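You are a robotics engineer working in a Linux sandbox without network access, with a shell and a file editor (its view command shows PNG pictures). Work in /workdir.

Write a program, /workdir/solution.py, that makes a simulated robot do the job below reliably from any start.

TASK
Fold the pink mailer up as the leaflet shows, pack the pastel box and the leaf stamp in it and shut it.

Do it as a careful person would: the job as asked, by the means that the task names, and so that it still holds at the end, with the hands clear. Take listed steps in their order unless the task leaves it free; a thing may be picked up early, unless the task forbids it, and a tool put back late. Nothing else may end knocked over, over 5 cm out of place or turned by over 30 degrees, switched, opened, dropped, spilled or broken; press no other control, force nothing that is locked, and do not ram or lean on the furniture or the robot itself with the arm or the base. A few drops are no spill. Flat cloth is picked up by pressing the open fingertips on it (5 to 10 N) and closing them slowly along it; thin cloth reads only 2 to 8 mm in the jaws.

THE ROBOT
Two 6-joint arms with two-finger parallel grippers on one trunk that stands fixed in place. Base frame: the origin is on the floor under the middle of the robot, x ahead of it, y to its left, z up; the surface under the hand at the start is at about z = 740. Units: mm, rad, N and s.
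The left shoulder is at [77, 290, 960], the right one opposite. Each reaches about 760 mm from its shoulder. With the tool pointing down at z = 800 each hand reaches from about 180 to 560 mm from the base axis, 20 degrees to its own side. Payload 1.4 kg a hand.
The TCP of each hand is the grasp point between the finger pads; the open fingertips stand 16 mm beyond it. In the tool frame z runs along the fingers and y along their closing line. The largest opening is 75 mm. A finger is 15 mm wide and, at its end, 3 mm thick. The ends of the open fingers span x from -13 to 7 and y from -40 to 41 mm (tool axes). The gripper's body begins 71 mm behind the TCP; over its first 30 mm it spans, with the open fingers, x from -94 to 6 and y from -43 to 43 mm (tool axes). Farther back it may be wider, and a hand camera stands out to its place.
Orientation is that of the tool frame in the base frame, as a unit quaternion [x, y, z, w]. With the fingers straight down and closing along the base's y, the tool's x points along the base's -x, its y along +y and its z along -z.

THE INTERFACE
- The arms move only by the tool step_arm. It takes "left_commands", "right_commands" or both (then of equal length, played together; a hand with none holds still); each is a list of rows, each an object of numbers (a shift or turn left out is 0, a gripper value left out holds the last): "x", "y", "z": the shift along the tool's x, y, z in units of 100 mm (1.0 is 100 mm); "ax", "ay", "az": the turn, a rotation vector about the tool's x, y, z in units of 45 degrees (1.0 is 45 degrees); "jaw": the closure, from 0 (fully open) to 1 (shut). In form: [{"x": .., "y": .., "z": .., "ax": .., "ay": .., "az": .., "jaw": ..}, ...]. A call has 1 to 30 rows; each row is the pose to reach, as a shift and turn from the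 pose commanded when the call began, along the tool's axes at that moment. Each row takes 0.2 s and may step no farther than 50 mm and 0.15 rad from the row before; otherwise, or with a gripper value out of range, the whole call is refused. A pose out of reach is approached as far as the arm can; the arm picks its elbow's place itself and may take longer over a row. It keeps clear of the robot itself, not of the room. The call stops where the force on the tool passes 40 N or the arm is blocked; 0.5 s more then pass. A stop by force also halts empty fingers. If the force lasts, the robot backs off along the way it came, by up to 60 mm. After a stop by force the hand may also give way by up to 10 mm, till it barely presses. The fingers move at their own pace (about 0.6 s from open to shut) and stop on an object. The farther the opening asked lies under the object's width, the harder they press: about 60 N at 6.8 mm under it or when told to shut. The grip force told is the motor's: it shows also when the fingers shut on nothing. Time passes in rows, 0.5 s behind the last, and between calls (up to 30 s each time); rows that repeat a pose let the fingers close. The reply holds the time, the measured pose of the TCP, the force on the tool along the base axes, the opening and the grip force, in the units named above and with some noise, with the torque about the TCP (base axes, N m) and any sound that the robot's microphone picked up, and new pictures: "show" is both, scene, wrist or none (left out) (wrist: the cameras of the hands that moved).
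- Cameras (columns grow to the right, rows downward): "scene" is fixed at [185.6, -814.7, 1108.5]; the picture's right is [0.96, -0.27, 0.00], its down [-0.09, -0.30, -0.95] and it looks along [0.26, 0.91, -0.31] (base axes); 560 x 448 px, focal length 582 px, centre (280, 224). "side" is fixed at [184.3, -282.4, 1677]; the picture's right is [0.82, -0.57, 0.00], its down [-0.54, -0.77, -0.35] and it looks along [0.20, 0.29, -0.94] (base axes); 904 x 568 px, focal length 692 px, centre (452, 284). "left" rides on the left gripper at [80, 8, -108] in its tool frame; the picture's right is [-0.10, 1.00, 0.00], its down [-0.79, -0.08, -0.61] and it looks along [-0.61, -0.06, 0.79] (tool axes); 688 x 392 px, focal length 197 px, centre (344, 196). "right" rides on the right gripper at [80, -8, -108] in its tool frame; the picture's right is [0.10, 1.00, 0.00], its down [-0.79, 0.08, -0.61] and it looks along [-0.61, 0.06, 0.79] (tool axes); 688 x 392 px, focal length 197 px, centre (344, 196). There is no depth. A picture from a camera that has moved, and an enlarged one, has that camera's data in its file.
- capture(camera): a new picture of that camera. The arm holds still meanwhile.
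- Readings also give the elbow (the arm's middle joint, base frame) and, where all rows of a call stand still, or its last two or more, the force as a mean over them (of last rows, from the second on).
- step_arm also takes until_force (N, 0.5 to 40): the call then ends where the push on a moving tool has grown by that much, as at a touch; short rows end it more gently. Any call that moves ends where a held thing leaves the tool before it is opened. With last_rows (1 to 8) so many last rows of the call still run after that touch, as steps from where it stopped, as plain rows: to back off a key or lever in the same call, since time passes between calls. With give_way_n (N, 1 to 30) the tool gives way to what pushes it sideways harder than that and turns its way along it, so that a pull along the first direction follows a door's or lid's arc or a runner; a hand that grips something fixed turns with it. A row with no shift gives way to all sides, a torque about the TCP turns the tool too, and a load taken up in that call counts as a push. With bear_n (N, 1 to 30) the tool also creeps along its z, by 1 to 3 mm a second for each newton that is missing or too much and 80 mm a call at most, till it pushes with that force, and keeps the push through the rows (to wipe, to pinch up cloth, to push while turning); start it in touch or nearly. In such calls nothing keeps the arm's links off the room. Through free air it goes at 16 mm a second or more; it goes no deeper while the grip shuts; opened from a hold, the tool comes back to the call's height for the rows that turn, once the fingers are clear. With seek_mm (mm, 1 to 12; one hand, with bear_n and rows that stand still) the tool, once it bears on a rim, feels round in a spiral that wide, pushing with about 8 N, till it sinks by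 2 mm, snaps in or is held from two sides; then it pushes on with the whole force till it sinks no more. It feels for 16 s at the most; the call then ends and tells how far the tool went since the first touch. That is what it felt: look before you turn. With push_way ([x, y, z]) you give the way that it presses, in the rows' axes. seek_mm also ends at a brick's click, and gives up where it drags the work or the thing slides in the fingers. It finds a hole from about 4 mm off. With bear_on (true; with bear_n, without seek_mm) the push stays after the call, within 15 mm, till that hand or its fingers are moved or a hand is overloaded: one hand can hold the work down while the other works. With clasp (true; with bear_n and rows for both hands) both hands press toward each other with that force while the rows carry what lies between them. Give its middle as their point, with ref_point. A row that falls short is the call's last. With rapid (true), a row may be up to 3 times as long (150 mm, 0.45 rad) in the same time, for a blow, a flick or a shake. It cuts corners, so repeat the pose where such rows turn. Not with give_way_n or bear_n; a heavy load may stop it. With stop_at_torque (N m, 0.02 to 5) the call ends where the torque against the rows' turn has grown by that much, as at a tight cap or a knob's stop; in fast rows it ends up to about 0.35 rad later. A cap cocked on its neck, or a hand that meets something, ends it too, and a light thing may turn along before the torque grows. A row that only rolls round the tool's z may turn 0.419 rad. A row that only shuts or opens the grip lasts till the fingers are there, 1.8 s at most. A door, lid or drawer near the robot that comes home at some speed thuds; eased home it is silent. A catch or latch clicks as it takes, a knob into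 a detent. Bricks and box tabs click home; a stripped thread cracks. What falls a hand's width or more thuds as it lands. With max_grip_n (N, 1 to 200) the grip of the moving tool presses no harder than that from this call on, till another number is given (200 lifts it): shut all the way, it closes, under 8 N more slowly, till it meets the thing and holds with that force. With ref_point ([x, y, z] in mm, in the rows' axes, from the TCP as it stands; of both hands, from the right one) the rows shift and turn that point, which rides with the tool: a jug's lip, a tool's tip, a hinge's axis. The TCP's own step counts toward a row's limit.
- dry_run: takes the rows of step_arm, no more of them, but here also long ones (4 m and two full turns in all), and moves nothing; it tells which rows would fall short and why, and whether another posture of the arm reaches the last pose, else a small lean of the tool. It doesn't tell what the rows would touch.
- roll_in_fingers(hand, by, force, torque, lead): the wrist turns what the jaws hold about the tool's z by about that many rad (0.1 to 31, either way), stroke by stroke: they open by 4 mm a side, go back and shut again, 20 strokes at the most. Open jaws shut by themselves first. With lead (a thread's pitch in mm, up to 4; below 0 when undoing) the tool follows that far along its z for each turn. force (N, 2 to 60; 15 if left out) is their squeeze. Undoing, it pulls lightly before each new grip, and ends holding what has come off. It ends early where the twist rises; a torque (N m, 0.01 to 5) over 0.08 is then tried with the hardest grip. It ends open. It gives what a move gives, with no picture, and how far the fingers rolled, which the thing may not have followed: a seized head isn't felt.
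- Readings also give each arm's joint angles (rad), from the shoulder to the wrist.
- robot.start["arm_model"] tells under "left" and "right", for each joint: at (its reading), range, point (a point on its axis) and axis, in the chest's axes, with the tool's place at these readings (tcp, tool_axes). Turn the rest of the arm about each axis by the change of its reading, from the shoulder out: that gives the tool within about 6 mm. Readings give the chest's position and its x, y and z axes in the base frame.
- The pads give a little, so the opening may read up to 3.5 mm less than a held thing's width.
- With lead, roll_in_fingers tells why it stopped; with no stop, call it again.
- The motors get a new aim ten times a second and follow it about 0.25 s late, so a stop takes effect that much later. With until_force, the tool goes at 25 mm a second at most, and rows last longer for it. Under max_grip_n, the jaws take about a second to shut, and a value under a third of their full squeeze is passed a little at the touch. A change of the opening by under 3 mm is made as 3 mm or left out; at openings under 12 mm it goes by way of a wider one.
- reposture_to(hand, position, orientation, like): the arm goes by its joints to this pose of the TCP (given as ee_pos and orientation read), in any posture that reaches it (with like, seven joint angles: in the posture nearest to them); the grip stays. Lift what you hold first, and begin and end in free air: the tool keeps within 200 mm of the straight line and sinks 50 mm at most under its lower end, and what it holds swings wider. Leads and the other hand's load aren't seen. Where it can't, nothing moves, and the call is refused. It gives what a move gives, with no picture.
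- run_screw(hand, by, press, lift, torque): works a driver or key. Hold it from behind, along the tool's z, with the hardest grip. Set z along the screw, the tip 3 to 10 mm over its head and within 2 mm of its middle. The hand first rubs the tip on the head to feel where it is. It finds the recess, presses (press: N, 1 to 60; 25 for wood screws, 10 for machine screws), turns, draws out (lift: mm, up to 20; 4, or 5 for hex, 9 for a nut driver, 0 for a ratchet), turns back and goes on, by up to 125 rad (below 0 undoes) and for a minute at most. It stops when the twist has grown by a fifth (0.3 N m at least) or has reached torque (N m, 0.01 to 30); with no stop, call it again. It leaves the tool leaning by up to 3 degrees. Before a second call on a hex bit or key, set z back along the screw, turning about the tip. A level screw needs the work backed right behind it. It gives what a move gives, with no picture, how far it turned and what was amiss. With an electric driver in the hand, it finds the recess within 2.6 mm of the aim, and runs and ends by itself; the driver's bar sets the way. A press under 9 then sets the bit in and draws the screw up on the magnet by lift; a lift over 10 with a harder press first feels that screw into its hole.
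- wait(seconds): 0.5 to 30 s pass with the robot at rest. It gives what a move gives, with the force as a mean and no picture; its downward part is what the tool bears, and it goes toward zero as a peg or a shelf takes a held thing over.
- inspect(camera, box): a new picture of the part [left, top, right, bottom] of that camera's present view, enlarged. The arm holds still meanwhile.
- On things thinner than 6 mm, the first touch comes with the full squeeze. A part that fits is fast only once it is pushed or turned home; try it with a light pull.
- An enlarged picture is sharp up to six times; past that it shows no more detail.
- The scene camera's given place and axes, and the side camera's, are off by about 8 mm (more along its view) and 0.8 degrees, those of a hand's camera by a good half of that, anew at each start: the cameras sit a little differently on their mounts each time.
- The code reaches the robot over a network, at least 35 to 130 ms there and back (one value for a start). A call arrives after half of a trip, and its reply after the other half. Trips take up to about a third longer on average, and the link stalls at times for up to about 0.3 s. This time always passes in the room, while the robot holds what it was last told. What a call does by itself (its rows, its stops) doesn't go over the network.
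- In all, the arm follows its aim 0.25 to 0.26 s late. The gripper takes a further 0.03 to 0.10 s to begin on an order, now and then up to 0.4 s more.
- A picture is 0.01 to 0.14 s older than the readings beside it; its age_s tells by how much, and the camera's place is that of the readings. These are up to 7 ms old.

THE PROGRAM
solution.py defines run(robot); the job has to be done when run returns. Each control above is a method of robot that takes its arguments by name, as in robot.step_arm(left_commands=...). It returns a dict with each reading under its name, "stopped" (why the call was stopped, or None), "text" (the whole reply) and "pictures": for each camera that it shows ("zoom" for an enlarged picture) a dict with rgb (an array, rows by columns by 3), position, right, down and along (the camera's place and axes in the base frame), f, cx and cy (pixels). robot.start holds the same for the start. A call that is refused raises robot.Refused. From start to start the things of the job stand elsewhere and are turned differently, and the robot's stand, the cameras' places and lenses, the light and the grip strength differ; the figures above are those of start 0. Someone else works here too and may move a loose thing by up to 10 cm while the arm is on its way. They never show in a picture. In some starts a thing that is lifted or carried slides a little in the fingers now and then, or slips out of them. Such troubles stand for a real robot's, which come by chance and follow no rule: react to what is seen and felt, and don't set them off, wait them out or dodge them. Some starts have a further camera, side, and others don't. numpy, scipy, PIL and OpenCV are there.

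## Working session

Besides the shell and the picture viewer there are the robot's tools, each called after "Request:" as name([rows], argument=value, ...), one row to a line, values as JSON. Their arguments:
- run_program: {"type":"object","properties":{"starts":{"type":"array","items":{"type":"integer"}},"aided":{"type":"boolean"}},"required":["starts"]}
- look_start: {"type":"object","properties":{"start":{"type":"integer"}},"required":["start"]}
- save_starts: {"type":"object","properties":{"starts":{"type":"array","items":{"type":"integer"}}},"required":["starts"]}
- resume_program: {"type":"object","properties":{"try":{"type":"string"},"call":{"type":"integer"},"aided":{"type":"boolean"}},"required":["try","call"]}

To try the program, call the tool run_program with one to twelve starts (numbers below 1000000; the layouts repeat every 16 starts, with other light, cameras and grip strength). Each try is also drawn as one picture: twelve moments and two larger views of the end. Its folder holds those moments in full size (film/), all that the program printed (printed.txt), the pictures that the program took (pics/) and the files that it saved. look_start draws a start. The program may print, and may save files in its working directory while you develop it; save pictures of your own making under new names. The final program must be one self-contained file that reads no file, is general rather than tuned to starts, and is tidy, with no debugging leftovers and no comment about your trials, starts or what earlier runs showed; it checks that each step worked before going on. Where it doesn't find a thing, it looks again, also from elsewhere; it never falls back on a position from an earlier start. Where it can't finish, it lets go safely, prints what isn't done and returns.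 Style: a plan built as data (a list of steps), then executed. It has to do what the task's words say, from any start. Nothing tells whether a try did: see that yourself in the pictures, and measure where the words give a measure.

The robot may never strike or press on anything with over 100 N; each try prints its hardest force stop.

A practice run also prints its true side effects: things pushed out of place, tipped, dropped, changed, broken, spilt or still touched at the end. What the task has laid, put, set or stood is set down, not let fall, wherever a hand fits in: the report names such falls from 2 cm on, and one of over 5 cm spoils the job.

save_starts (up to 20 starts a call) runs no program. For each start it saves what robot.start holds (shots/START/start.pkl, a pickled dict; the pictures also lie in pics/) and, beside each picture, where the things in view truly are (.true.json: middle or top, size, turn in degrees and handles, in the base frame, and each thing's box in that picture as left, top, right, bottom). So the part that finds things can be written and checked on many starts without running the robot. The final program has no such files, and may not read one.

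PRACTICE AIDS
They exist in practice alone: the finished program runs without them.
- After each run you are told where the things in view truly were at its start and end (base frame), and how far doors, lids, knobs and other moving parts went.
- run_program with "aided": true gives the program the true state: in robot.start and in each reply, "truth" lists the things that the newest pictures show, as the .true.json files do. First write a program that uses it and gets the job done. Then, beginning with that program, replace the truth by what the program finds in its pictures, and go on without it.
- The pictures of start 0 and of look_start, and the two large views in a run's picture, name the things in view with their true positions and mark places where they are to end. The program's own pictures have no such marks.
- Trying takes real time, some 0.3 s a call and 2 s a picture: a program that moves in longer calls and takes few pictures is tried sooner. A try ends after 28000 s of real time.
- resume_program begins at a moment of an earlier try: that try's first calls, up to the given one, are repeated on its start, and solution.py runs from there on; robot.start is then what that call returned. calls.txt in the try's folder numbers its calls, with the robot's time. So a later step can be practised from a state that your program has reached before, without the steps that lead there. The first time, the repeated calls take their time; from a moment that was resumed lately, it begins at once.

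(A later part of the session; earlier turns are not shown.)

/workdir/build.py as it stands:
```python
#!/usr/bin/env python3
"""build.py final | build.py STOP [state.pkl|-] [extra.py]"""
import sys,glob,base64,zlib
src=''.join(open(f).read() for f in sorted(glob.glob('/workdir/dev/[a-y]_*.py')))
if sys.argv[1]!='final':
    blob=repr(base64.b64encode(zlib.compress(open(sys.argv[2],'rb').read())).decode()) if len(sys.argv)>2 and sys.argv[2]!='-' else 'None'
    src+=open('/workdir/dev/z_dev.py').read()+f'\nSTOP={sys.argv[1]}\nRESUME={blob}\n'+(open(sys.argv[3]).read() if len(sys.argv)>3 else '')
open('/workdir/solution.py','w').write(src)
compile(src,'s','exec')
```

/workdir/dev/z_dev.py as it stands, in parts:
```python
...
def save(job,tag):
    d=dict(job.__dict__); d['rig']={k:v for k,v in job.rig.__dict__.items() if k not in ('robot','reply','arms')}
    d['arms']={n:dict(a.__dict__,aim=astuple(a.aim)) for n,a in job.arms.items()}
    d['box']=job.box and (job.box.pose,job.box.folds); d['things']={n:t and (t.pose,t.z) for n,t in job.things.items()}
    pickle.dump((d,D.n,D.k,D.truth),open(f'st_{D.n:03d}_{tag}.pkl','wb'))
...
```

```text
truly, at the start (base frame, mm): pink mailer middle [442.0, 13.0, 741.0], turned -60.0 degrees; pastel box middle [514.0, 311.0, 749.0], turned -84.0 degrees; pink mailer inside top [445.0, 15.0, 743.0], turned -60.0 degrees; leaf stamp middle [540.0, -353.0, 749.0], turned 123.0 degrees; pink mailer right front ear middle [426.0, -121.0, 741.0], turned to -0.0 degrees (shut 90.0, open 0.0); pink mailer front wall middle [371.0, -28.0, 741.0], turned to 0.0 degrees (shut 90.0, open 0.0); pink mailer right outer wall middle [502.0, -90.0, 741.0], turned to -0.0 degrees (shut 90.0, open 0.0); pink mailer right wall top middle [519.0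, -119.0, 741.0], turned to -0.0 degrees (shut 90.0, open 0.0); pink mailer right inner wall middle [535.0, -148.0, 741.0], turned to -0.0 degrees (shut 90.0, open 0.0); pink mailer left front ear middle [318.0, 65.0, 741.0], turned to -0.0 degrees (shut 90.0, open 0.0); pink mailer right back ear middle [566.0, -39.0, 741.0], turned to 0.0 degrees (shut 90.0, open 0.0); pink mailer back wall middle [513.0, 54.0, 741.0], turned to -0.0 degrees (shut 90.0, open 0.0); pink mailer left outer wall middle [382.0, 116.0, 741.0], turned to -0.0 degrees (shut 90.0, open 0.0); pink mailer left wall top middle [365.0, 145.0, 741.0], turned to -0.0 degrees (shut 90.0, open 0.0); pink mailer left back ear middle [457.0, 146.0, 741.0], turned to 0.0 degrees (shut 90.0, open 0.0); pink mailer right lid wing middle [632.0, 9.0, 741.0], turned to 0.0 degrees (shut 90.0, open 0.0)
truly, at the end (base frame, mm): pink mailer middle [360.0, -1.0, 741.0], turned -90.0 degrees; pastel box middle [360.0, 11.0, 752.0], turned -90.0 degrees; pink mailer inside top [364.0, -1.0, 743.0], turned -90.0 degrees; leaf stamp middle [355.0, -11.0, 770.0], turned -91.0 degrees; pink mailer left wall top middle [360.0, 84.0, 802.0], turned to 94.1 degrees (shut 90.0, open 0.0); pink mailer right wall top middle [360.0, -87.0, 802.0], turned to 93.5 degrees (shut 90.0, open 0.0); pink mailer left outer wall middle [360.0, 87.0, 772.0], turned to 89.6 degrees (shut 90.0, open 0.0); pink mailer left front ear middle [331.0, 84.0, 771.0], turned to 89.4 degrees (shut 90.0, open 0.0); pink mailer right outer wall middle [360.0, -90.0, 772.0], turned to 89.6 degrees (shut 90.0, open 0.0); pink mailer right front ear middle [331.0, -87.0, 771.0], turned to 89.4 degrees (shut 90.0, open 0.0); pink mailer left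 inner wall middle [360.0, 80.0, 772.0], turned to 85.2 degrees (shut 90.0, open 0.0); pink mailer left lid wing middle [361.0, 75.0, 778.0], turned to 91.6 degrees (shut 90.0, open 0.0); pink mailer right inner wall middle [360.0, -83.0, 772.0], turned to 85.8 degrees (shut 90.0, open 0.0); pink mailer right lid wing middle [361.0, -76.0, 778.0], turned to 95.8 degrees (shut 90.0, open 0.0); pink mailer left back ear middle [388.0, 84.0, 770.0], turned to 89.5 degrees (shut 90.0, open 0.0); pink mailer right back ear middle [388.0, -87.0, 770.0], turned to 89.5 degrees (shut 90.0, open 0.0)
truly, parts that move: pink mailer right front ear turns from 90 (shut) to 0 (open) degrees: -0 at the start, -30.8 to 157.5 on the way, 89.4 at the end; pink mailer front wall turns from 90 (shut) to 0 (open) degrees: 0 at the start, 0 to 149.4 on the way, 89.2 at the end; pink mailer right outer wall turns from 90 (shut) to 0 (open) degrees: -0 at the start, -0.2 to 90.4 on the way, 89.6 at the end; pink mailer right wall top turns from 90 (shut) to 0 (open) degrees: -0 at the start, -0 to 99.4 on the way, 93.5 at the end; pink mailer right inner wall turns from 90 (shut) to 0 (open) degrees: -0 at the start, -0.1 to 110 on the way, 85.8 at the end; pink mailer left front ear turns from 90 (shut) to 0 (open) degrees: -0 at the start, -30.8 to 159.6 on the way, 89.4 at the end; pink mailer right back ear turns from 90 (shut) to 0 (open) degrees: 0 at the start, -29.2 to 156.8 on the way, 89.5 at the end; pink mailer back wall turns from 90 (shut) to 0 (open) degrees: -0 at the start, -0.2 to 148.7 on the way, 91.2 at the end
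The mailer is folded, packed and shut.

start 173: the program ran to its end; ended at 1270 s after 530 calls; force stops 0; side effects: none; picture: runs/087_start173/film.png
truly, at the start (base frame, mm): pink mailer middle [480.0, 21.0, 741.0], turned -127.0 degrees; pastel box middle [537.0, 380.0, 749.0], turned -165.0 degrees; pink mailer inside top [483.0, 18.0, 743.0], turned -127.0 degrees; leaf stamp middle [479.0, -209.0, 749.0], turned -104.0 degrees; yellow t-shirt middle [522.0, -473.0, 762.0], its own corners (two of the hem, then the upper outer ends) [[471.0, -480.0, 745.0], [490.0, -471.0, 742.0], [560.0, -530.0, 741.0], [438.0, -395.0, 741.0]], the middle of its top edge [570.0, -429.0, 742.0], 22% lying open; pink mailer right inner wall middle [367.0, -127.0, 741.0], turned to -0.0 degrees (shut 90.0, open 0.0); pink mailer right wall top middle [387.0, -101.0, 741.0], turned to -0.0 degrees (shut 90.0, open 0.0); pink mailer right back ear middle [479.0, -113.0, 741.0], turned to 0.0 degrees (shut 90.0, open 0.0); pink mailer right outer wall middle [408.0, -74.0, 741.0], turned to -0.0 degrees (shut 90.0, open 0.0); pink mailer right lid wing middle [549.0, -157.0, 741.0], turned to 0.0 degrees (shut 90.0, open 0.0)
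truly, at the end (base frame, mm): pink mailer middle [359.0, 5.0, 741.0], turned -89.0 degrees; pastel box middle [359.0, 16.0, 752.0], turned 91.0 degrees; pink mailer inside top [363.0, 5.0, 743.0], turned -89.0 degrees; leaf stamp middle [357.0, -7.0, 770.0], turned -89.0 degrees; pink mailer left wall top middle [358.0, 90.0, 802.0], turned to 94.3 degrees (shut 90.0, open 0.0); pink mailer right wall top middle [360.0, -80.0, 802.0], turned to 93.4 degrees (shut 90.0, open 0.0); pink mailer left outer wall middle [358.0, 94.0, 772.0], turned to 89.6 degrees (shut 90.0, open 0.0); pink mailer right outer wall middle [360.0, -83.0, 772.0], turned to 89.6 degrees (shut 90.0, open 0.0); pink mailer right front ear middle [331.0, -80.0, 771.0], turned to 89.4 degrees (shut 90.0, open 0.0); pink mailer left front ear middle [329.0, 90.0, 771.0], turned to 89.4 degrees (shut 90.0, open 0.0); pink mailer left inner wall middle [358.0, 86.0, 772.0], turned to 85.0 degrees (shut 90.0, open 0.0); pink mailer right inner wall middle [360.0, -76.0, 772.0], turned to 86.0 degrees (shut 90.0, open 0.0); pink mailer right lid wing middle [361.0, -71.0, 778.0], turned to 92.7 degrees (shut 90.0, open 0.0); pink mailer left lid wing middle [360.0, 80.0, 778.0], turned to 95.7 degrees (shut 90.0, open 0.0); pink mailer left back ear middle [386.0, 91.0, 770.0], turned to 89.5 degrees (shut 90.0, open 0.0); pink mailer right back ear middle [388.0, -80.0, 770.0], turned to 89.5 degrees (shut 90.0, open 0.0)
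truly, parts that move: pink mailer right inner wall turns from 90 (shut) to 0 (open) degrees: -0 at the start, -0.1 to 110.2 on the way, 86 at the end; pink mailer right wall top turns from 90 (shut) to 0 (open) degrees: -0 at the start, -0 to 99.4 on the way, 93.4 at the end; pink mailer right back ear turns from 90 (shut) to 0 (open) degrees: 0 at the start, -27.1 to 155.9 on the way, 89.5 at the end; pink mailer right outer wall turns from 90 (shut) to 0 (open) degrees: -0 at the start, -0.2 to 90.4 on the way, 89.6 at the end; pink mailer right lid wing turns from 90 (shut) to 0 (open) degrees: 0 at the start, -1.3 to 164.7 on the way, 92.7 at the end; pink mailer left front ear turns from 90 (shut) to 0 (open) degrees: -0 at the start, -27.9 to 156.2 on the way, 89.4 at the end; pink mailer front wall turns from 90 (shut) to 0 (open) degrees: 0 at the start, 0 to 148.7 on the way, 89.3 at the end; pink mailer right front ear turns from 90 (shut) to 0 (open) degrees: -0 at the start, -27.9 to 155.4 on the way, 89.4 at the end
The mailer is folded, packed and shut.

start 174: the program ran to its end; ended at 1387 s after 561 calls; force stops 0; side effects: none; picture: runs/087_start174/film.png
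truly, at the start (base frame, mm): pink mailer middle [316.0, 75.0, 741.0], turned -101.0 degrees; pastel box middle [353.0, 379.0, 749.0], turned 86.0 degrees; pink mailer inside top [320.0, 74.0, 743.0], turned -101.0 degrees; leaf stamp middle [362.0, -282.0, 749.0], turned -84.0 degrees; pink mailer left inner wall middle [353.0, 257.0, 741.0], turned to -0.0 degrees (shut 90.0, open 0.0); pink mailer right wall top middle [286.0, -75.0, 741.0], turned to -0.0 degrees (shut 90.0, open 0.0); pink mailer right outer wall middle [293.0, -42.0, 741.0], turned to -0.0 degrees (shut 90.0, open 0.0); pink mailer left wall top middle [346.0, 225.0, 741.0], turned to -0.0 degrees (shut 90.0, open 0.0); pink mailer right inner wall middle [279.0, -107.0, 741.0], turned to -0.0 degrees (shut 90.0, open 0.0); pink mailer right front ear middle [216.0, -14.0, 741.0], turned to -0.0 degrees (shut 90.0, open 0.0); pink mailer left outer wall middle [340.0, 192.0, 741.0], turned to -0.0 degrees (shut 90.0, open 0.0); pink mailer right back ear middle [374.0, -46.0, 741.0], turned to 0.0 degrees (shut 90.0, open 0.0); pink mailer left back ear middle [416.0, 164.0, 741.0], turned to 0.0 degrees (shut 90.0, open 0.0); pink mailer left front ear middle [258.0, 196.0, 741.0], turned to -0.0 degrees (shut 90.0, open 0.0); pink mailer front wall middle [236.0, 91.0, 741.0], turned to 0.0 degrees (shut 90.0, open 0.0); pink mailer back wall middle [397.0, 59.0, 741.0], turned to -0.0 degrees (shut 90.0, open 0.0)
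truly, at the end (base frame, mm): pink mailer middle [373.0, 0.0, 741.0], turned -89.0 degrees; pastel box middle [372.0, 14.0, 752.0], turned 91.0 degrees; leaf stamp middle [371.0, -14.0, 770.0], turned -89.0 degrees; pink mailer left wall top middle [372.0, 85.0, 802.0], turned to 94.2 degrees (shut 90.0, open 0.0); pink mailer right wall top middle [375.0, -85.0, 802.0], turned to 93.8 degrees (shut 90.0, open 0.0); pink mailer left outer wall middle [372.0, 89.0, 772.0], turned to 89.6 degrees (shut 90.0, open 0.0); pink mailer right outer wall middle [375.0, -88.0, 772.0], turned to 89.6 degrees (shut 90.0, open 0.0); pink mailer right front ear middle [345.0, -86.0, 771.0], turned to 89.4 degrees (shut 90.0, open 0.0); pink mailer left front ear middle [342.0, 85.0, 771.0], turned to 89.4 degrees (shut 90.0, open 0.0); pink mailer left inner wall middle [372.0, 81.0, 772.0], turned to 85.1 degrees (shut 90.0, open 0.0); pink mailer left lid wing middle [373.0, 76.0, 778.0], turned to 94.0 degrees (shut 90.0, open 0.0); pink mailer right inner wall middle [375.0, -81.0, 772.0], turned to 85.5 degrees (shut 90.0, open 0.0); pink mailer right lid wing middle [376.0, -75.0, 778.0], turned to 95.6 degrees (shut 90.0, open 0.0); pink mailer left back ear middle [400.0, 86.0, 770.0], turned to 89.5 degrees (shut 90.0, open 0.0); pink mailer lid middle [374.0, 0.0, 800.0], turned to 91.3 degrees (shut 90.0, open 0.0); pink mailer front wall middle [321.0, -1.0, 772.0], turned to 89.2 degrees (shut 90.0, open 0.0)
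truly, parts that move: pink mailer left inner wall turns from 90 (shut) to 0 (open) degrees: -0 at the start, -0.1 to 109.8 on the way, 85.1 at the end; pink mailer right wall top turns from 90 (shut) to 0 (open) degrees: -0 at the start, -0 to 98.4 on the way, 93.8 at the end; pink mailer right outer wall turns from 90 (shut) to 0 (open) degrees: -0 at the start, -0.2 to 90.4 on the way, 89.6 at the end; pink mailer left wall top turns from 90 (shut) to 0 (open) degrees: -0 at the start, -0 to 99.3 on the way, 94.2 at the end; pink mailer right inner wall turns from 90 (shut) to 0 (open) degrees: -0 at the start, -0.1 to 108.2 on the way, 85.5 at the end; pink mailer right front ear turns from 90 (shut) to 0 (open) degrees: -0 at the start, -26.4 to 156.9 on the way, 89.4 at the end; pink mailer left outer wall turns from 90 (shut) to 0 (open) degrees: -0 at the start, -0.2 to 90.4 on the way, 89.6 at the end; pink mailer right back ear turns from 90 (shut) to 0 (open) degrees: 0 at the start, -29.6 to 154.6 on the way, 89.4 at the end
The mailer is folded, packed and shut.

start 175: the program ran to its end; ended at 1244 s after 522 calls; force stops 0; side effects: none; picture: runs/087_start175/film.png
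truly, at the start (base frame, mm): pink mailer middle [387.0, -31.0, 741.0], turned -69.0 degrees; pastel box middle [442.0, 305.0, 749.0], turned -114.0 degrees; pink mailer inside top [391.0, -30.0, 743.0], turned -69.0 degrees; leaf stamp middle [400.0, -322.0, 749.0], turned -44.0 degrees; pink mailer right front ear middle [351.0, -161.0, 741.0], turned to -0.0 degrees (shut 90.0, open 0.0); pink mailer left wall top middle [332.0, 111.0, 741.0], turned to -0.0 degrees (shut 90.0, open 0.0); pink mailer right wall top middle [442.0, -174.0, 741.0], turned to -0.0 degrees (shut 90.0, open 0.0); pink mailer left inner wall middle [320.0, 142.0, 741.0], turned to -0.0 degrees (shut 90.0, open 0.0); pink mailer right outer wall middle [430.0, -142.0, 741.0], turned to -0.0 degrees (shut 90.0, open 0.0); pink mailer right inner wall middle [454.0, -205.0, 741.0], turned to -0.0 degrees (shut 90.0, open 0.0); pink mailer left outer wall middle [344.0, 80.0, 741.0], turned to -0.0 degrees (shut 90.0, open 0.0); pink mailer left front ear middle [273.0, 40.0, 741.0], turned to -0.0 degrees (shut 90.0, open 0.0); pink mailer front wall middle [311.0, -61.0, 741.0], turned to 0.0 degrees (shut 90.0, open 0.0); pink mailer left back ear middle [424.0, 98.0, 741.0], turned to 0.0 degrees (shut 90.0, open 0.0); pink mailer right back ear middle [501.0, -103.0, 741.0], turned to 0.0 degrees (shut 90.0, open 0.0); pink mailer back wall middle [464.0, -2.0, 741.0], turned to -0.0 degrees (shut 90.0, open 0.0)
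truly, at the end (base frame, mm): pink mailer middle [357.0, 5.0, 741.0], turned -88.0 degrees; pastel box middle [356.0, 19.0, 752.0], turned 92.0 degrees; pink mailer inside top [361.0, 5.0, 743.0], turned -88.0 degrees; leaf stamp middle [355.0, -6.0, 770.0], turned 92.0 degrees; pink mailer left wall top middle [354.0, 90.0, 802.0], turned to 94.0 degrees (shut 90.0, open 0.0); pink mailer right wall top middle [360.0, -80.0, 802.0], turned to 93.9 degrees (shut 90.0, open 0.0); pink mailer left outer wall middle [354.0, 94.0, 772.0], turned to 89.6 degrees (shut 90.0, open 0.0); pink mailer left front ear middle [325.0, 89.0, 771.0], turned to 89.5 degrees (shut 90.0, open 0.0); pink mailer right outer wall middle [360.0, -83.0, 772.0], turned to 89.6 degrees (shut 90.0, open 0.0); pink mailer right front ear middle [330.0, -81.0, 771.0], turned to 89.4 degrees (shut 90.0, open 0.0); pink mailer left inner wall middle [354.0, 86.0, 772.0], turned to 85.3 degrees (shut 90.0, open 0.0); pink mailer left lid wing middle [356.0, 81.0, 778.0], turned to 93.3 degrees (shut 90.0, open 0.0); pink mailer right inner wall middle [359.0, -76.0, 772.0], turned to 85.5 degrees (shut 90.0, open 0.0); pink mailer right lid wing middle [360.0, -69.0, 778.0], turned to 96.0 degrees (shut 90.0, open 0.0); pink mailer left back ear middle [382.0, 91.0, 770.0], turned to 89.5 degrees (shut 90.0, open 0.0); pink mailer right back ear middle [388.0, -79.0, 770.0], turned to 89.5 degrees (shut 90.0, open 0.0)
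truly, parts that move: pink mailer right front ear turns from 90 (shut) to 0 (open) degrees: -0 at the start, -28.5 to 157.6 on the way, 89.4 at the end; pink mailer left wall top turns from 90 (shut) to 0 (open) degrees: -0 at the start, -0 to 98.2 on the way, 94 at the end; pink mailer right wall top turns from 90 (shut) to 0 (open) degrees: -0 at the start, -0 to 99.4 on the way, 93.9 at the end; pink mailer left inner wall turns from 90 (shut) to 0 (open) degrees: -0 at the start, -0.1 to 106.7 on the way, 85.3 at the end; pink mailer right outer wall turns from 90 (shut) to 0 (open) degrees: -0 at the start, -0.2 to 90.4 on the way, 89.6 at the end; pink mailer right inner wall turns from 90 (shut) to 0 (open) degrees: -0 at the start, -0.1 to 110.4 on the way, 85.5 at the end; pink mailer left outer wall turns from 90 (shut) to 0 (open) degrees: -0 at the start, -0.2 to 90.4 on the way, 89.6 at the end; pink mailer left front ear turns from 90 (shut) to 0 (open) degrees: -0 at the start, -28.5 to 162 on the way, 89.5 at the end
The mailer is folded, packed and shut.
```

View /workdir/runs/087_start165/film.png

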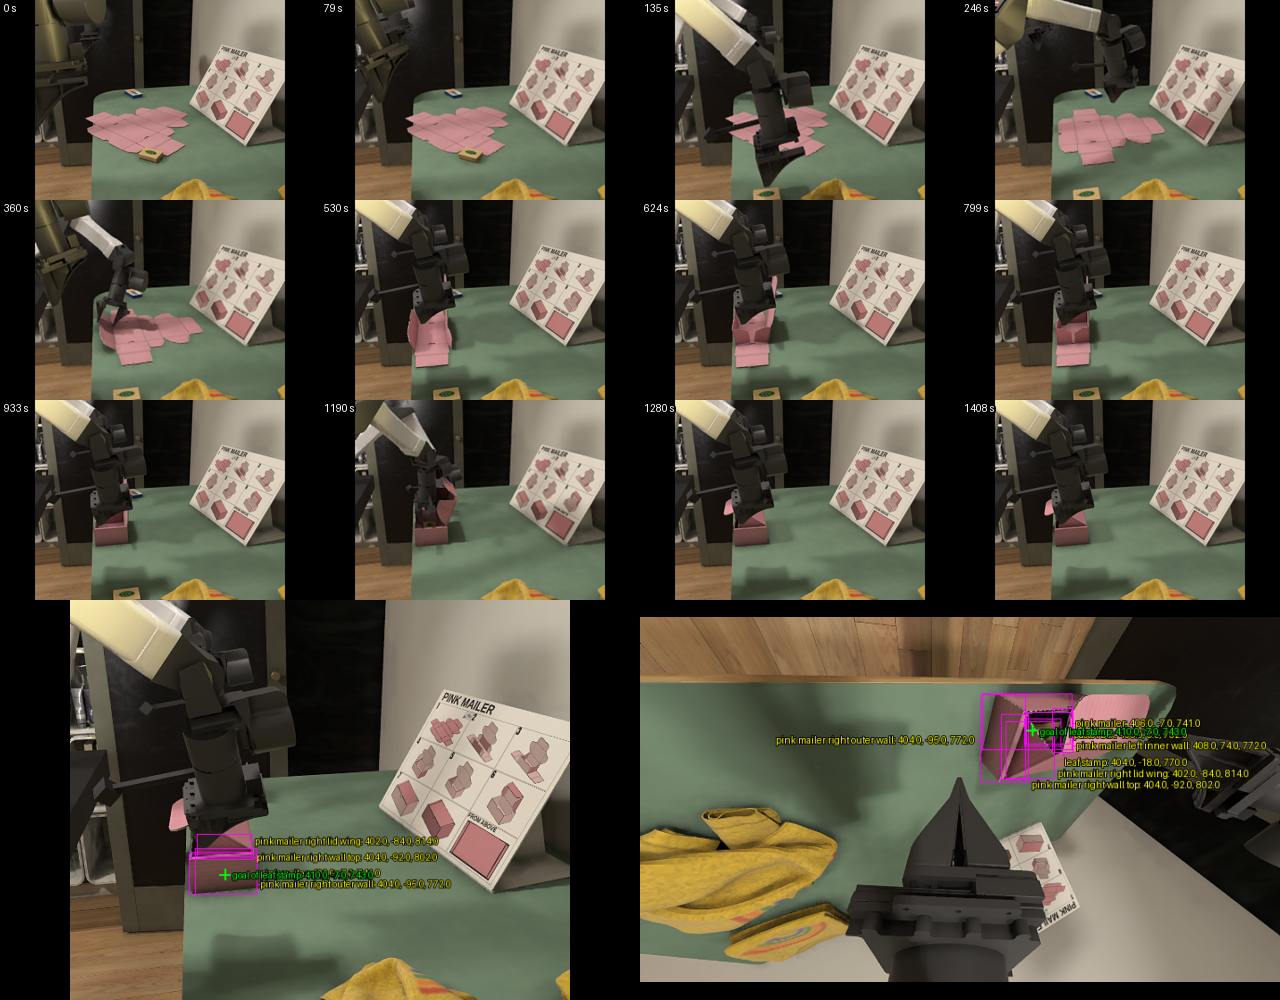

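```bash
cd /workdir && cat runs/087_start165/printed.txt runs/087_start167/printed.txt; ls runs/087_start165 runs/087_start165/film; ls runs/087_start165/pics | tail -30 | tr '\n' ' '; echo; ls runs/087_start167/pics | tail -24 | tr '\n' ' '; sed -n 1,88p dev/j_fold.py; sed -n 186,225p dev/j_fold.py
```

```text
Stopped: it was not possible to shut the lid. Not done: shut the lid.
Stopped: it was not possible to fold the left ears in. Not done: fold the left ears in; square the front and back walls; roll the left side wall over its ears; roll the right side wall over its ears; fold the left wing; fold the right wing; fold the tuck flap; pack the pastel box; pack the leaf stamp; shut the lid.
runs/087_start165:
calls.txt
film
film.png
pics
printed.txt
solution.py

runs/087_start165/film:
00_0s.png
01_79s.png
02_135s.png
03_246s.png
04_360s.png
05_530s.png
06_624s.png
07_799s.png
08_933s.png
09_1190s.png
10_1280s.png
11_1408s.png
523_right.json 523_right.png 542_right.json 542_right.png 552_left.json 552_left.png 553_right.json 553_right.png 554_scene.json 554_scene.png 556_left.json 556_left.png 574_left.json 574_left.png 575_right.json 575_right.png 576_scene.json 576_scene.png 591_left.json 591_left.png 592_right.json 592_right.png 593_scene.json 593_scene.png 608_left.json 608_left.png 609_right.json 609_right.png 610_scene.json 610_scene.png 
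302_left.json 302_left.png 303_right.json 303_right.png 304_scene.json 304_scene.png 318_left.json 318_left.png 319_right.json 319_right.png 320_scene.json 320_scene.png 330_left.json 330_left.png 331_right.json 331_right.png 332_scene.json 332_scene.png 341_left.json 341_left.png 342_right.json 342_right.png 343_scene.json 343_scene.png # ----------------------------------------------------------------------------------------------
# Holding and moving the mailer
# ----------------------------------------------------------------------------------------------
FRONT, BACK, TUCK = -51.6, 51.6, 212.2      # the creases, along u on the flat blank
INNER, STRIP_END, RIM_HEIGHT = 156.1, 215.7, 66.5
STRIP = ("outer wall", "wall top", "inner wall")
STANDING = 78       # an outer wall stays up this far only with its inner wall's tab caught
TUCKED = 65         # the lid stays down this far only with its tuck flap behind the front wall


def hold_strip(job, name):
    """Press the mailer down by its flat side strip."""
    b, s = job.box, SIDE[name]
    job.go(name, Aim(b.at(-5, s * 160, 80), b.turned(s * 90, 0, -s * 22), 68), Aim(b.at(-5, s * 141, 20)),
           Aim(b.at(-5, s * 141, 6)), Aim(push=-22 * UP), speed=25)


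def hold_floor(job, name):
    """Press the mailer down from inside."""
    b, s = job.box, SIDE[name]
    job.go(name, Aim(b.at(-25, s * 190, 120), b.turned(-s * 90, 14, -s * 27), 22), Aim(b.at(-16, s * 48, 100)),
           Aim(b.at(2, s * 33, 20)), Aim(b.at(5, s * 33, 8)), Aim(push=-16 * UP), speed=25)
    job.check(name, 20, "the hand does not get into the mailer")


def hold_rim(job, name, u=12):
    """Press the mailer down with the back of a finger laid on a finished side wall."""
    b, s = job.box, SIDE[name]
    top = b.at(u, s * 82.5, RIM_HEIGHT + 2)
    job.go(name, Aim(top + b.way(0, s * 60, 30), b.turned(0, 0, -s * 70), 0), Aim(top + 9 * UP), speed=20)
    job.go(name, Aim(top, push=-4 * UP), Aim(), Aim(push=-15 * UP), speed=5)
    job.check(name, 18, "the hand has missed the side wall")


def grip_front(job, name, beside=44, height=42, tilt=42, push=0):
    """Take the front wall by its faces; the outer finger stands it up if it leans outwards."""
    b, s = job.box, SIDE[name]
    R, p = b.turned(-s * 90, 0, -s * tilt), b.at(FRONT, s * beside, height)
    lean = max(61 * math.cos(b.folds["front"] * DEG), 0)
    wide = p - b.way(lean / 2, 0, 0)
    over = wide - R[:, 2] * (80 - height) / -R[2, 2]
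    job.go(name, Aim(over + b.way(-10, s * 60, 25), R, 26 + lean), Aim(over), Aim(wide), speed=25)
    job.go(name, Aim(p, gap=26), Aim(gap=CARD, shut=True), Aim(), Aim(), Aim(push=-push * UP),
           speed=8, hold=2, max_grip_n=40)
    if not 1 < job.arms[name].width < 7:
        raise Trouble("the front wall is not in the fingers")
    return job.arms[name].aim


def stands_right(job, within=(10, 15, 5)):
    return (np.abs(job.box.pose - workplaces(job)[0]) < within).all()


def slide_blank(job):
    """Slide the flat blank to its workplace under a fingertip of each hand."""
    start, goal = job.box.pose, workplaces(job)[0]
    boxes = [Mailer(start + t * (goal - start)) for t in np.linspace(0, 1, 6)]
    tracks = {}
    for name, s in SIDE.items():
        R = attitude(-s * 80, 0, -s * 20)

        def ease(spot):
            points = [b.at(spot[0], s * spot[1], CARD) for b in boxes]
            return min(min(job.arms[name].room(p, R), 0.2, (p[0] - 205) / 200) for p in points) - 2e-4 * abs(spot[0])
        u, v = max([(0, 119), (30, 119), (-30, 119), (0, 185), (82, 108), (-82, 108), (160, 100)], key=ease)
        tracks[name] = [b.at(u, s * v, CARD + tip_depth(R)) for b in boxes]
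        job.go(name, Aim(tracks[name][0] + 90 * UP, R, 0), Aim(tracks[name][0] + 8 * UP))
    job.rig.move({n: [Aim(track[0]), Aim(push=-5 * UP)] for n, track in tracks.items()}, speed=5)
    job.rig.move({n: [Aim(p, push=3.6 * unit(p - q) - 5 * UP) for q, p in zip(track, track[1:])]
                  for n, track in tracks.items()}, speed=8, hold=2)
    job.rig.move({n: [Aim(push=ZERO), Aim(track[-1] + 30 * UP)] for n, track in tracks.items()}, speed=10)
    job.box = boxes[-1]


def drag_mailer(job):
    """Draw the mailer to its workplace by the front wall."""
    b = job.box
    name = "right" if 10 < b.folds["left outer wall"] < STANDING else "left"
    held = grip_front(job, name, height=42 if b.folds[name + " front ear"] > 30 else 25)
    goal = workplaces(job)[0] - (24 * math.cos(b.folds["front"] * DEG), 0, 0)     # the wall will spring back
    boxes = [Mailer(b.pose + t * (goal - b.pose), b.folds) for t in (0.33, 0.67, 1)]
    job.go(name, *[Aim(m.at(*b.local(held.p)), m.axes @ b.axes.T @ held.R) for m in boxes], speed=10, hold=2)
    job.box = boxes[-1]


# ----------------------------------------------------------------------------------------------
# Folding. Card springs back, so each crease is folded well beyond its angle and held there.
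# ----------------------------------------------------------------------------------------------

def fold_ears(job, name):
    """Sweep the two ears of one side round, nearly flat against their walls."""
    b, s = job.box, SIDE[name]
    angles = (-25, 15, 55, 90, 125, 155)
    tables = {"back": table_of(angles, (10, 10, 15, 45, 65, 78), (-8, -6, 12, 20, 20, 25), (42, 42, 46, 40, 32, 24)),
              "front": table_of(angles, (60, 60, 60, 60, 70, 78), (28, 26, 18, 10, 0, -8), (15, 20, 30, 33, 28, 22))}
    hold_strip(job, OTHER[name])
    for wall, u in (("back", BACK + 13), ("front", FRONT - 13)):
        ear = f"{name} {wall} ear"

        def at(angle, force=1.3):
            roll, ahead, tilt = tables[wall](angle)
            return pushing(b.folded({ear: angle}), ear, u, s * 123, 5, b.turned(s * roll, ahead, -s * tilt), force)
        if b.folds[ear] < 75:
            first, last = at(min(b.folds[ear], 0) - 20, 0), at(75, 0)
            job.go(name, Aim(first.p + b.way(-15, s * 65, 50), first.R, 0), Aim(first.p + b.way(0, s * 35, 5)), first)
            job.go(name, *[at(angle) for angle in (-10, 15, 35, 55, 75, 90, 110, 125, 140, 155)], speed=8, hold=12)
            job.go(name, at(125, 0), at(100, 0), last, Aim(last.p + b.way(0, s * 70, 60)), speed=14)


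def square_walls(job):
    """Push the front and back walls upright again, so that the ears lie low enough to be covered."""
    b = job.box

    def front(angle, force):
        return pushing(b.folded({"front": angle}), "front", FRONT - 45, 65, 4, b.turned(70, 8, -25), force)

    def back(angle, force, out=0):
        return pushing(b.folded({"back": angle}), "back", BACK + 50, 55 + out, 6, b.turned(0, -5, -45), force)
    hold_strip(job, "right")
    job.go("left", Aim(back(60, 0, 120).p + 40 * UP, back(60, 0).R), back(60, 0, 70), back(60, 0), speed=20)
    job.go("left", back(78, 1), back(94, 4), speed=6, hold=10)
    job.go("left", back(80, 0), back(62, 0), back(62, 0, 80), Aim(b.at(0, 190, 100)), speed=20)
    first = front(50, 0)
    job.go("left", Aim(first.p + b.way(0, 90, 50), first.R), Aim(first.p + b.way(0, 40, 0)), first, speed=20)
    job.go("left", front(75, 1), front(94, 4), speed=6, hold=10)
    job.go("left", front(80, 0), first, Aim(first.p + b.way(0, 110, 50)), speed=20)
```

```bash
cd /workdir && cat > tools/sheet.py <<'E'
import sys,glob
from PIL import Image,ImageDraw
d=sys.argv[1]; out=sys.argv[2]; names=sys.argv[3:]
W,H=460,300; cols=3; rows=-(-len(names)//cols); S=Image.new('RGB',(W*cols,H*rows))
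for i,n in enumerate(names):
    f=glob.glob(f'{d}/pics/{n}_*.png')[0]; im=Image.open(f).convert('RGB')
    if 'left' in f: im=im.crop((130,0,380,163))
    elif 'right' in f: im=im.crop((310,0,560,163))
    elif 'scene' in f: im=im.crop((60,190,290,340))
    im=im.resize((W,H),Image.BICUBIC); ImageDraw.Draw(im).text((4,4),f.split('/')[-1],fill=(255,255,0)); S.paste(im,(i%cols*W,i//cols*H))
S.save(out)
E
python3 tools/sheet.py runs/087_start165 v/a.png 552 553 554 574 575 576 591 592 593; python3 tools/sheet.py runs/087_start167 v/b.png 302 303 304 318 319 320 341 342 343; tail -62 runs/087_start165/calls.txt | tr '\n' ';' | cut -c1-1800
```

```text
509 1206.5 s capture;510 1206.6 s capture;511 1206.7 s capture;512 1213.3 s step_arm;513 1213.3 s capture;514 1216.0 s step_arm;515 1220.7 s step_arm;516 1224.1 s step_arm;517 1225.9 s step_arm;518 1231.3 s step_arm;519 1233.1 s step_arm;520 1236.5 s step_arm;521 1239.6 s step_arm;522 1242.8 s step_arm;523 1245.8 s step_arm;524 1249.6 s step_arm;525 1265.2 s wait;526 1269.1 s step_arm;527 1274.4 s step_arm;528 1276.0 s step_arm;529 1279.8 s step_arm;530 1279.8 s capture;531 1279.9 s capture;532 1280.0 s capture;533 1285.0 s step_arm;534 1286.8 s step_arm;535 1292.1 s step_arm;536 1293.9 s step_arm;537 1296.9 s step_arm;538 1300.1 s step_arm;539 1304.1 s step_arm;540 1307.1 s step_arm;541 1310.9 s step_arm;542 1326.4 s wait;543 1330.4 s step_arm;544 1335.6 s step_arm;545 1337.2 s step_arm;546 1341.0 s step_arm;547 1341.0 s capture;548 1341.1 s capture;549 1341.2 s capture;550 1346.4 s step_arm;551 1348.2 s step_arm;552 1353.6 s step_arm;553 1355.4 s step_arm;554 1358.5 s step_arm;555 1361.7 s step_arm;556 1365.7 s step_arm;557 1368.8 s step_arm;558 1372.6 s step_arm;559 1388.2 s wait;560 1392.2 s step_arm;561 1397.3 s step_arm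;562 1398.9 s step_arm;563 1402.7 s step_arm;564 1402.8 s capture;565 1402.9 s capture;566 1403.0 s capture;567 1405.9 s reposture_to;568 1406.7 s reposture_to;569 1407.4 s reposture_to;570 1408.2 s reposture_to;
```

View /workdir/v/a.png

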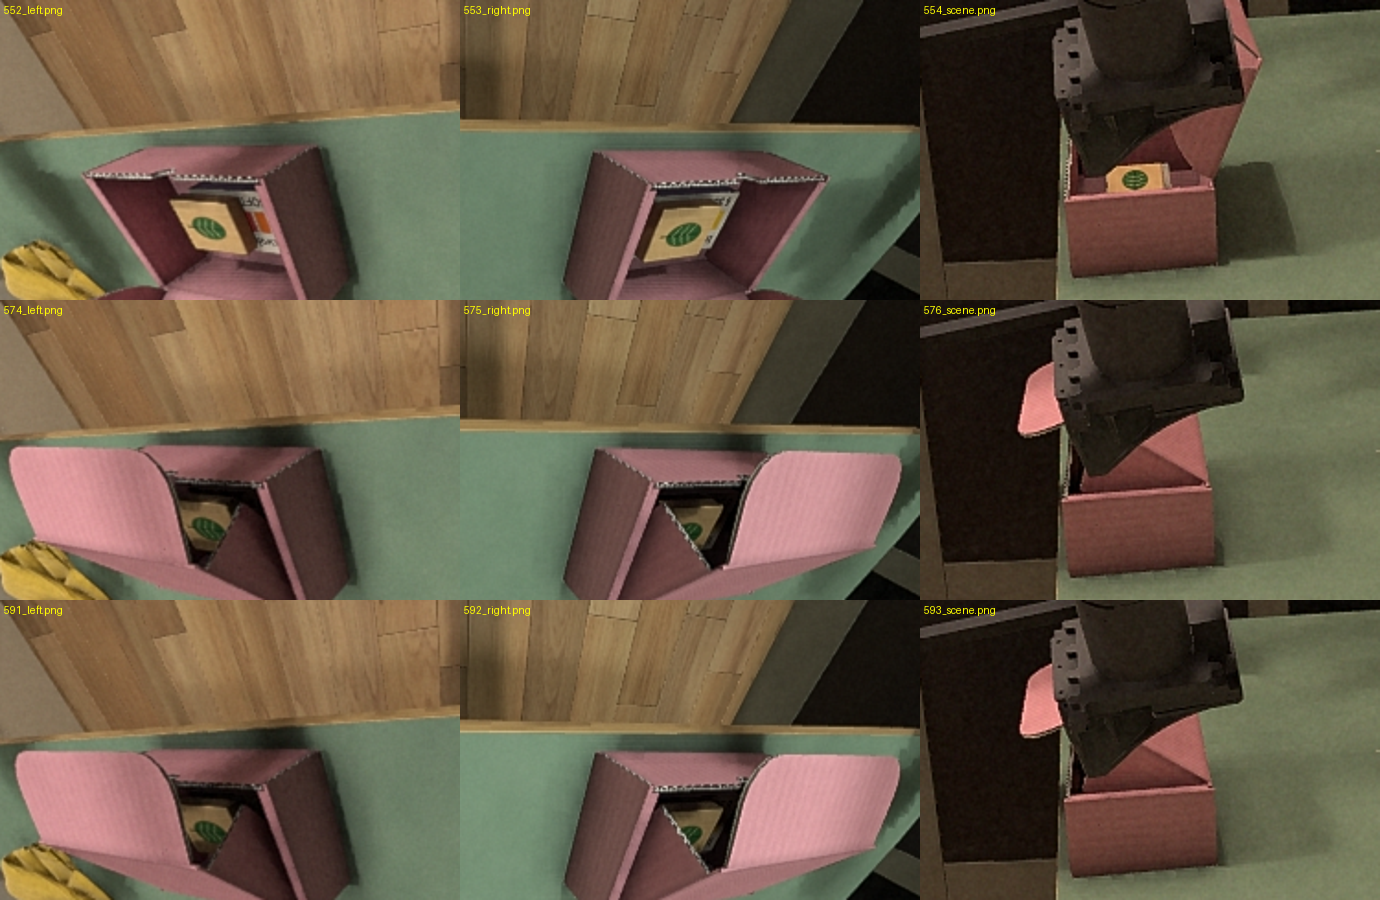

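View /workdir/v/b.png

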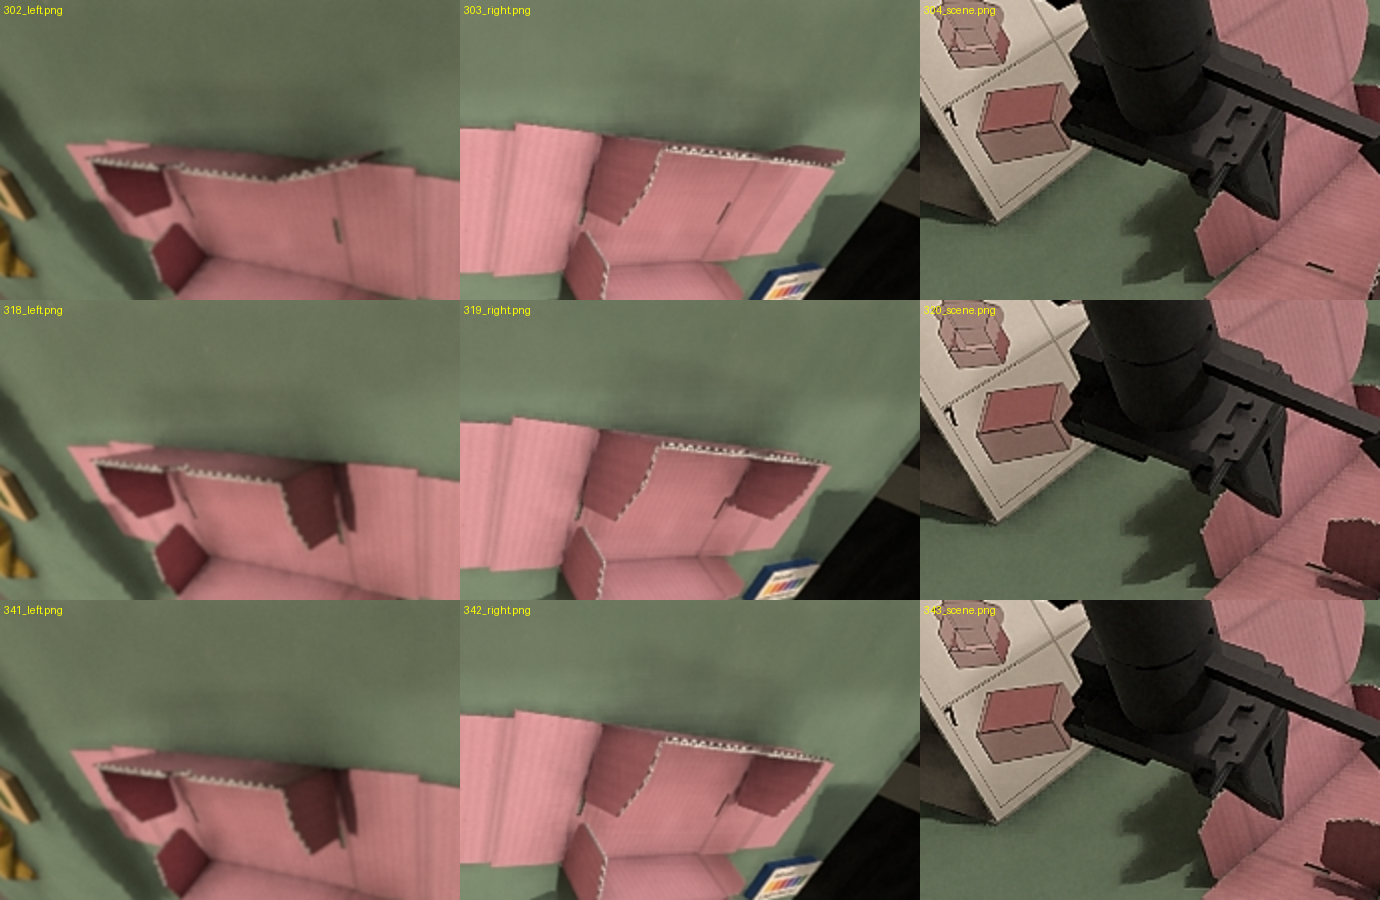

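```bash
cd /workdir && ./build.py 16 && sed -n 1,192p dev/h_job.py
```

```text
# ----------------------------------------------------------------------------------------------
# The job's state, and looking
# ----------------------------------------------------------------------------------------------
class Job:
    """The robot, and what it has seen and heard of its work so far."""

    def __init__(self, robot):
        self.rig = Rig(robot)
        self.arms = self.rig.arms
        self.casts = {name: colour_cast(data["rgb"]) for name, data in robot.start["pictures"].items()}
        self.scene = None       # the scene camera's true place and axes
        self.box = None
        self.table = None       # map of the free table top
        self.things = {}
        self.faces = {}         # by thing: the print on its top
        self.set_down = set()   # the things that a hand has set down, and not lost on the way
        self.latched = set()    # the side walls whose tabs have clicked
        self.flattened = None   # the side strip that was just unfolded for a new try
        self.way_back = {}      # by hand: how to put down what it carries, or to get out of the mailer

    def go(self, name, *aims, **options):
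        return self.rig.move({name: list(aims)}, **options)

    def picture(self, camera):
        """A new picture, with the camera's calibrated pose."""
        picture = Picture(self.rig.call("capture", camera=camera)["pictures"][camera], self.casts[camera], camera)
        if camera in self.arms:
            arm, (place, axes) = self.arms[camera], LENS[camera]
            arm.q = inverse(arm.side, picture.p - picture.R @ axes.T @ place, picture.R @ axes.T)
            picture.joints = arm.q, arm.way.copy()
            picture.p, picture.R = arm.lens_at(*picture.joints, arm.errors)
        elif self.scene:
            picture.p, picture.R = self.scene
        return picture

    def check(self, name, within, otherwise):
        """Make sure that a hand has got to its aim."""
        if np.linalg.norm(self.rig.miss(name)) > within:
            raise Trouble(otherwise)

    def glance(self, name, states):
        """Which of some folds the mailer has, as a hand sees it from where it is."""
        picture = self.picture(name)
        return min(states, key=lambda folds: mismatch([picture], self.box.folded(folds)))

    def let_go(self, name):
        """End a hand's push and its squeeze."""
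        arm = self.arms[name]
        if arm.aim.shut or arm.width > arm.aim.gap + 4:
            self.go(name, Aim(push=ZERO, finger=0), Aim(gap=min(arm.width + 22, 75), shut=False),
                    hold=2, speed=10, max_grip_n=200)
        elif arm.aim.push.any():
            self.go(name, Aim(push=ZERO, finger=0), Aim(arm.aim.middle() - 8 * unit(arm.aim.push)), speed=10)

    def in_turn(self, names):
        """The order in which hands move off: a working one, one that holds, one that stands aside."""
        return sorted(names, key=lambda n: (self.arms[n].aim.p[2] > TABLE + 230, np.linalg.norm(self.arms[n].aim.push)))

    def park(self, *names, shift=ZERO):
        """Draw the hands out along their fingers and bring them to where they see the mailer."""
        x, y = np.clip(self.box.pose[:2], (340, -60), (460, 60)) if self.box else (380, 0)
        for name in self.in_turn(names or SIDE):
            s, arm = SIDE[name], self.arms[name]
            place, R = vec(x - 25, y + s * 200, TABLE + 130) + shift * (1, s, 1), attitude(0, 8, -s * 25)
            if np.linalg.norm(arm.aim.p - place) < 20 and np.allclose(arm.aim.R, R, atol=0.05):
                continue
            self.let_go(name)
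            p, back = arm.aim.middle(), -arm.aim.R[:, 2]
            clear = p + back * np.clip((TABLE + 100 - p[2]) / max(back[2], 0.3), 0, 140)
            self.go(name, Aim(clear, finger=0), Aim(place + (clear - place) * (0, 0, 0.5)), Aim(place, R, 0.0),
                    max_grip_n=200)

    def recover(self):
        """After a step was cut short: put down what the hands carry, and draw them clear."""
        for name in self.in_turn(SIDE):
            arm = self.arms[name]
            for upright in (0, 0, 0.6, 1):
                self.rig.anchor(name)
                path = self.way_back.pop(name, [])
                if arm.aim.shut and arm.width < 30:      # it has lost its load
                    path = [Aim(aim.p + 25 * UP) for aim in path if aim.p[2] > TABLE + 70]
                with suppress(Trouble):
                    if upright:     # it cannot be drawn back as it leans
                        self.let_go(name)
                        path = [Aim(arm.aim.p + 25 * UP, rot(upright * np.cross(UP, arm.aim.R[:, 2])) @ arm.aim.R)]
                    if path:
                        self.go(name, *path, speed=15)
                    self.park(name)
                    break
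            self.rig.anchor(name)

    def look(self, expected=None, choices=()):
        """Find how the mailer stands and is folded now, if need be from other places."""
        choices = [[*options, {name: self.box.folds[name] for name in options[0]}] for options in choices]
        for reach, shift in ((25, ZERO), (120, ZERO), (120, vec(-30, 40, 70)), (160, vec(20, -30, 130))):
            self.park(shift=shift)
            pictures = [self.picture(camera) for camera in (*SIDE, *["scene"] * bool(self.scene))]
            box = fit_mailer(pictures, self.box.folded(expected or {}), choices, reach)
            if box:
                self.box = box
                return
        raise Trouble("the mailer is not to be made out")


# ----------------------------------------------------------------------------------------------
# Calibration
# ----------------------------------------------------------------------------------------------
# Looks at the flat blank for the left hand (mirrored for the right one):
# fingertips ahead of, beside and above the blank's middle; roll, tilt ahead, tilt inwards.
SURVEY = [(60, 90, 150, 0, 0, 0), (20, 30, 110, -45, 20, 10), (-10, -10, 130, -90, 5, 25),
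          (-20, 60, 70, -100, -10, 5), (30, 20, 120, -125, 15, 10), (90, 30, 80, -20, 25, 30),
          (100, 90, 140, 35, 15, 10), (60, 130, 70, 10, -10, 20), (0, 70, 190, -60, 0, 30)]


def stand_aside(job, *names):
    job.rig.move({n: Aim(vec(300, SIDE[n] * 330, 980), attitude(-SIDE[n] * 30, 15), 0.0, ZERO, 0, False)
                  for n in names}, speed=40)


def survey(job, name, pose):
    """A hand's pictures of the blank from many sides. Learns the joints' friction on the way."""
    arm, s, pictures, lags = job.arms[name], SIDE[name], [], []
    for ahead, beside, above, roll, forth, inwards in SURVEY:
        R = attitude(s * roll, forth, -s * inwards)
        p = vec(max(pose[0] + ahead, 300), s * max(s * pose[1] + beside, -90), TABLE + above)
        while arm.room(p, R) < 0.08:
            p += 0.1 * (vec(330, s * 170, p[2]) - p)
            R = R @ rot(0.05 * rotvec(R.T @ attitude(-s * 40, 10, -s * 10)))
        job.go(name, Aim(p, R), speed=40)
        pictures.append(job.picture(name))
        lags.append((arm.way.copy(), arm.lag()))
    arm.learn_friction(*map(np.array, zip(*lags)))
    stand_aside(job, name)
    return pictures


def touch_blank(job, name, box):
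    """Where the hand's camera sees its fingertips, and a picture taken as they rest on the card."""
    arm, s = job.arms[name], SIDE[name]
    R = attitude(-s * 45, 8, -s * 8)
    spot = max((box.at(u, s * v, 0) for u in (-25, 0, 25, 80) for v in (0, 40, 110)),
               key=lambda p: min(arm.room(p, R), 0.3, (p[0] - 220) / 200) - 0.001 * np.linalg.norm(p - box.origin))
    job.go(name, Aim(spot + 90 * UP, R), Aim(spot + 25 * UP))
    data = job.rig.call("inspect", camera=name, box=[290, 150, 400, 215])["pictures"]["zoom"]
    ray = fingertip_ray(Picture(data, job.casts[name], name), name)
    job.go(name, Aim(spot - 9 * UP), speed=6)
    picture = job.picture(name)
    job.go(name, Aim(spot + 90 * UP))
    stand_aside(job, name)
    return ray, picture


def calibrate(job):
    """Learn where the hands and the cameras truly are, from the known outline of the flat blank."""
    job.scene = job.box = job.table = None
    for name in SIDE:
        job.rig.anchor(name)
    stand_aside(job, *SIDE)
    pose, share = find_blank([job.picture(camera) for camera in (*SIDE, "scene")])
    if share < 0.2:
        raise Trouble("no flat mailer is in sight")

    def views_of(pictures):
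        seen = [(p, camera_on_blank(p, pose)) for p in pictures]
        return [(p.camera, *p.joints, *view) for p, view in seen if view]

    pictures = [p for name in SIDE for p in survey(job, name, pose)]
    views = views_of(pictures)
    if min(sum(view[0] == name for view in views) for name in SIDE) < 5:
        raise Trouble("too few clear views of the flat mailer")
    pose = fit_arms(job.arms, pose, views, {}, [])[0]
    touched = {name: touch_blank(job, name, Mailer(pose)) for name in SIDE}
    pose, misfit = fit_arms(job.arms, pose, views + views_of([p for _, p in touched.values()]),
                            {name: ray for name, (ray, _) in touched.items() if ray is not None},
                            [(name, *p.joints) for name, (_, p) in touched.items()])
    scene = camera_on_blank(job.picture("scene"), pose)
    job.box = Mailer(pose)
    job.look()
    if np.percentile(misfit, 85) > 2.5 or np.abs(job.box.pose - pose).max() > 4:
        raise Trouble("the views of the flat mailer disagree")
    origin, axes = placed(pose)
    job.scene = scene and (origin + axes @ scene[0], axes @ scene[1])
    for p in pictures:
        p.p, p.R = job.arms[p.camera].lens_at(*p.joints, job.arms[p.camera].errors)
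    job.things = {name: find_thing(name, pictures[::2]) for name in SIZES}
    job.table = free_table(pictures, [(OUTLINE, pose)] + [(t.outline, t.pose) for t in job.things.values() if t])


def calibrated(job):
    return job.table is not None
```

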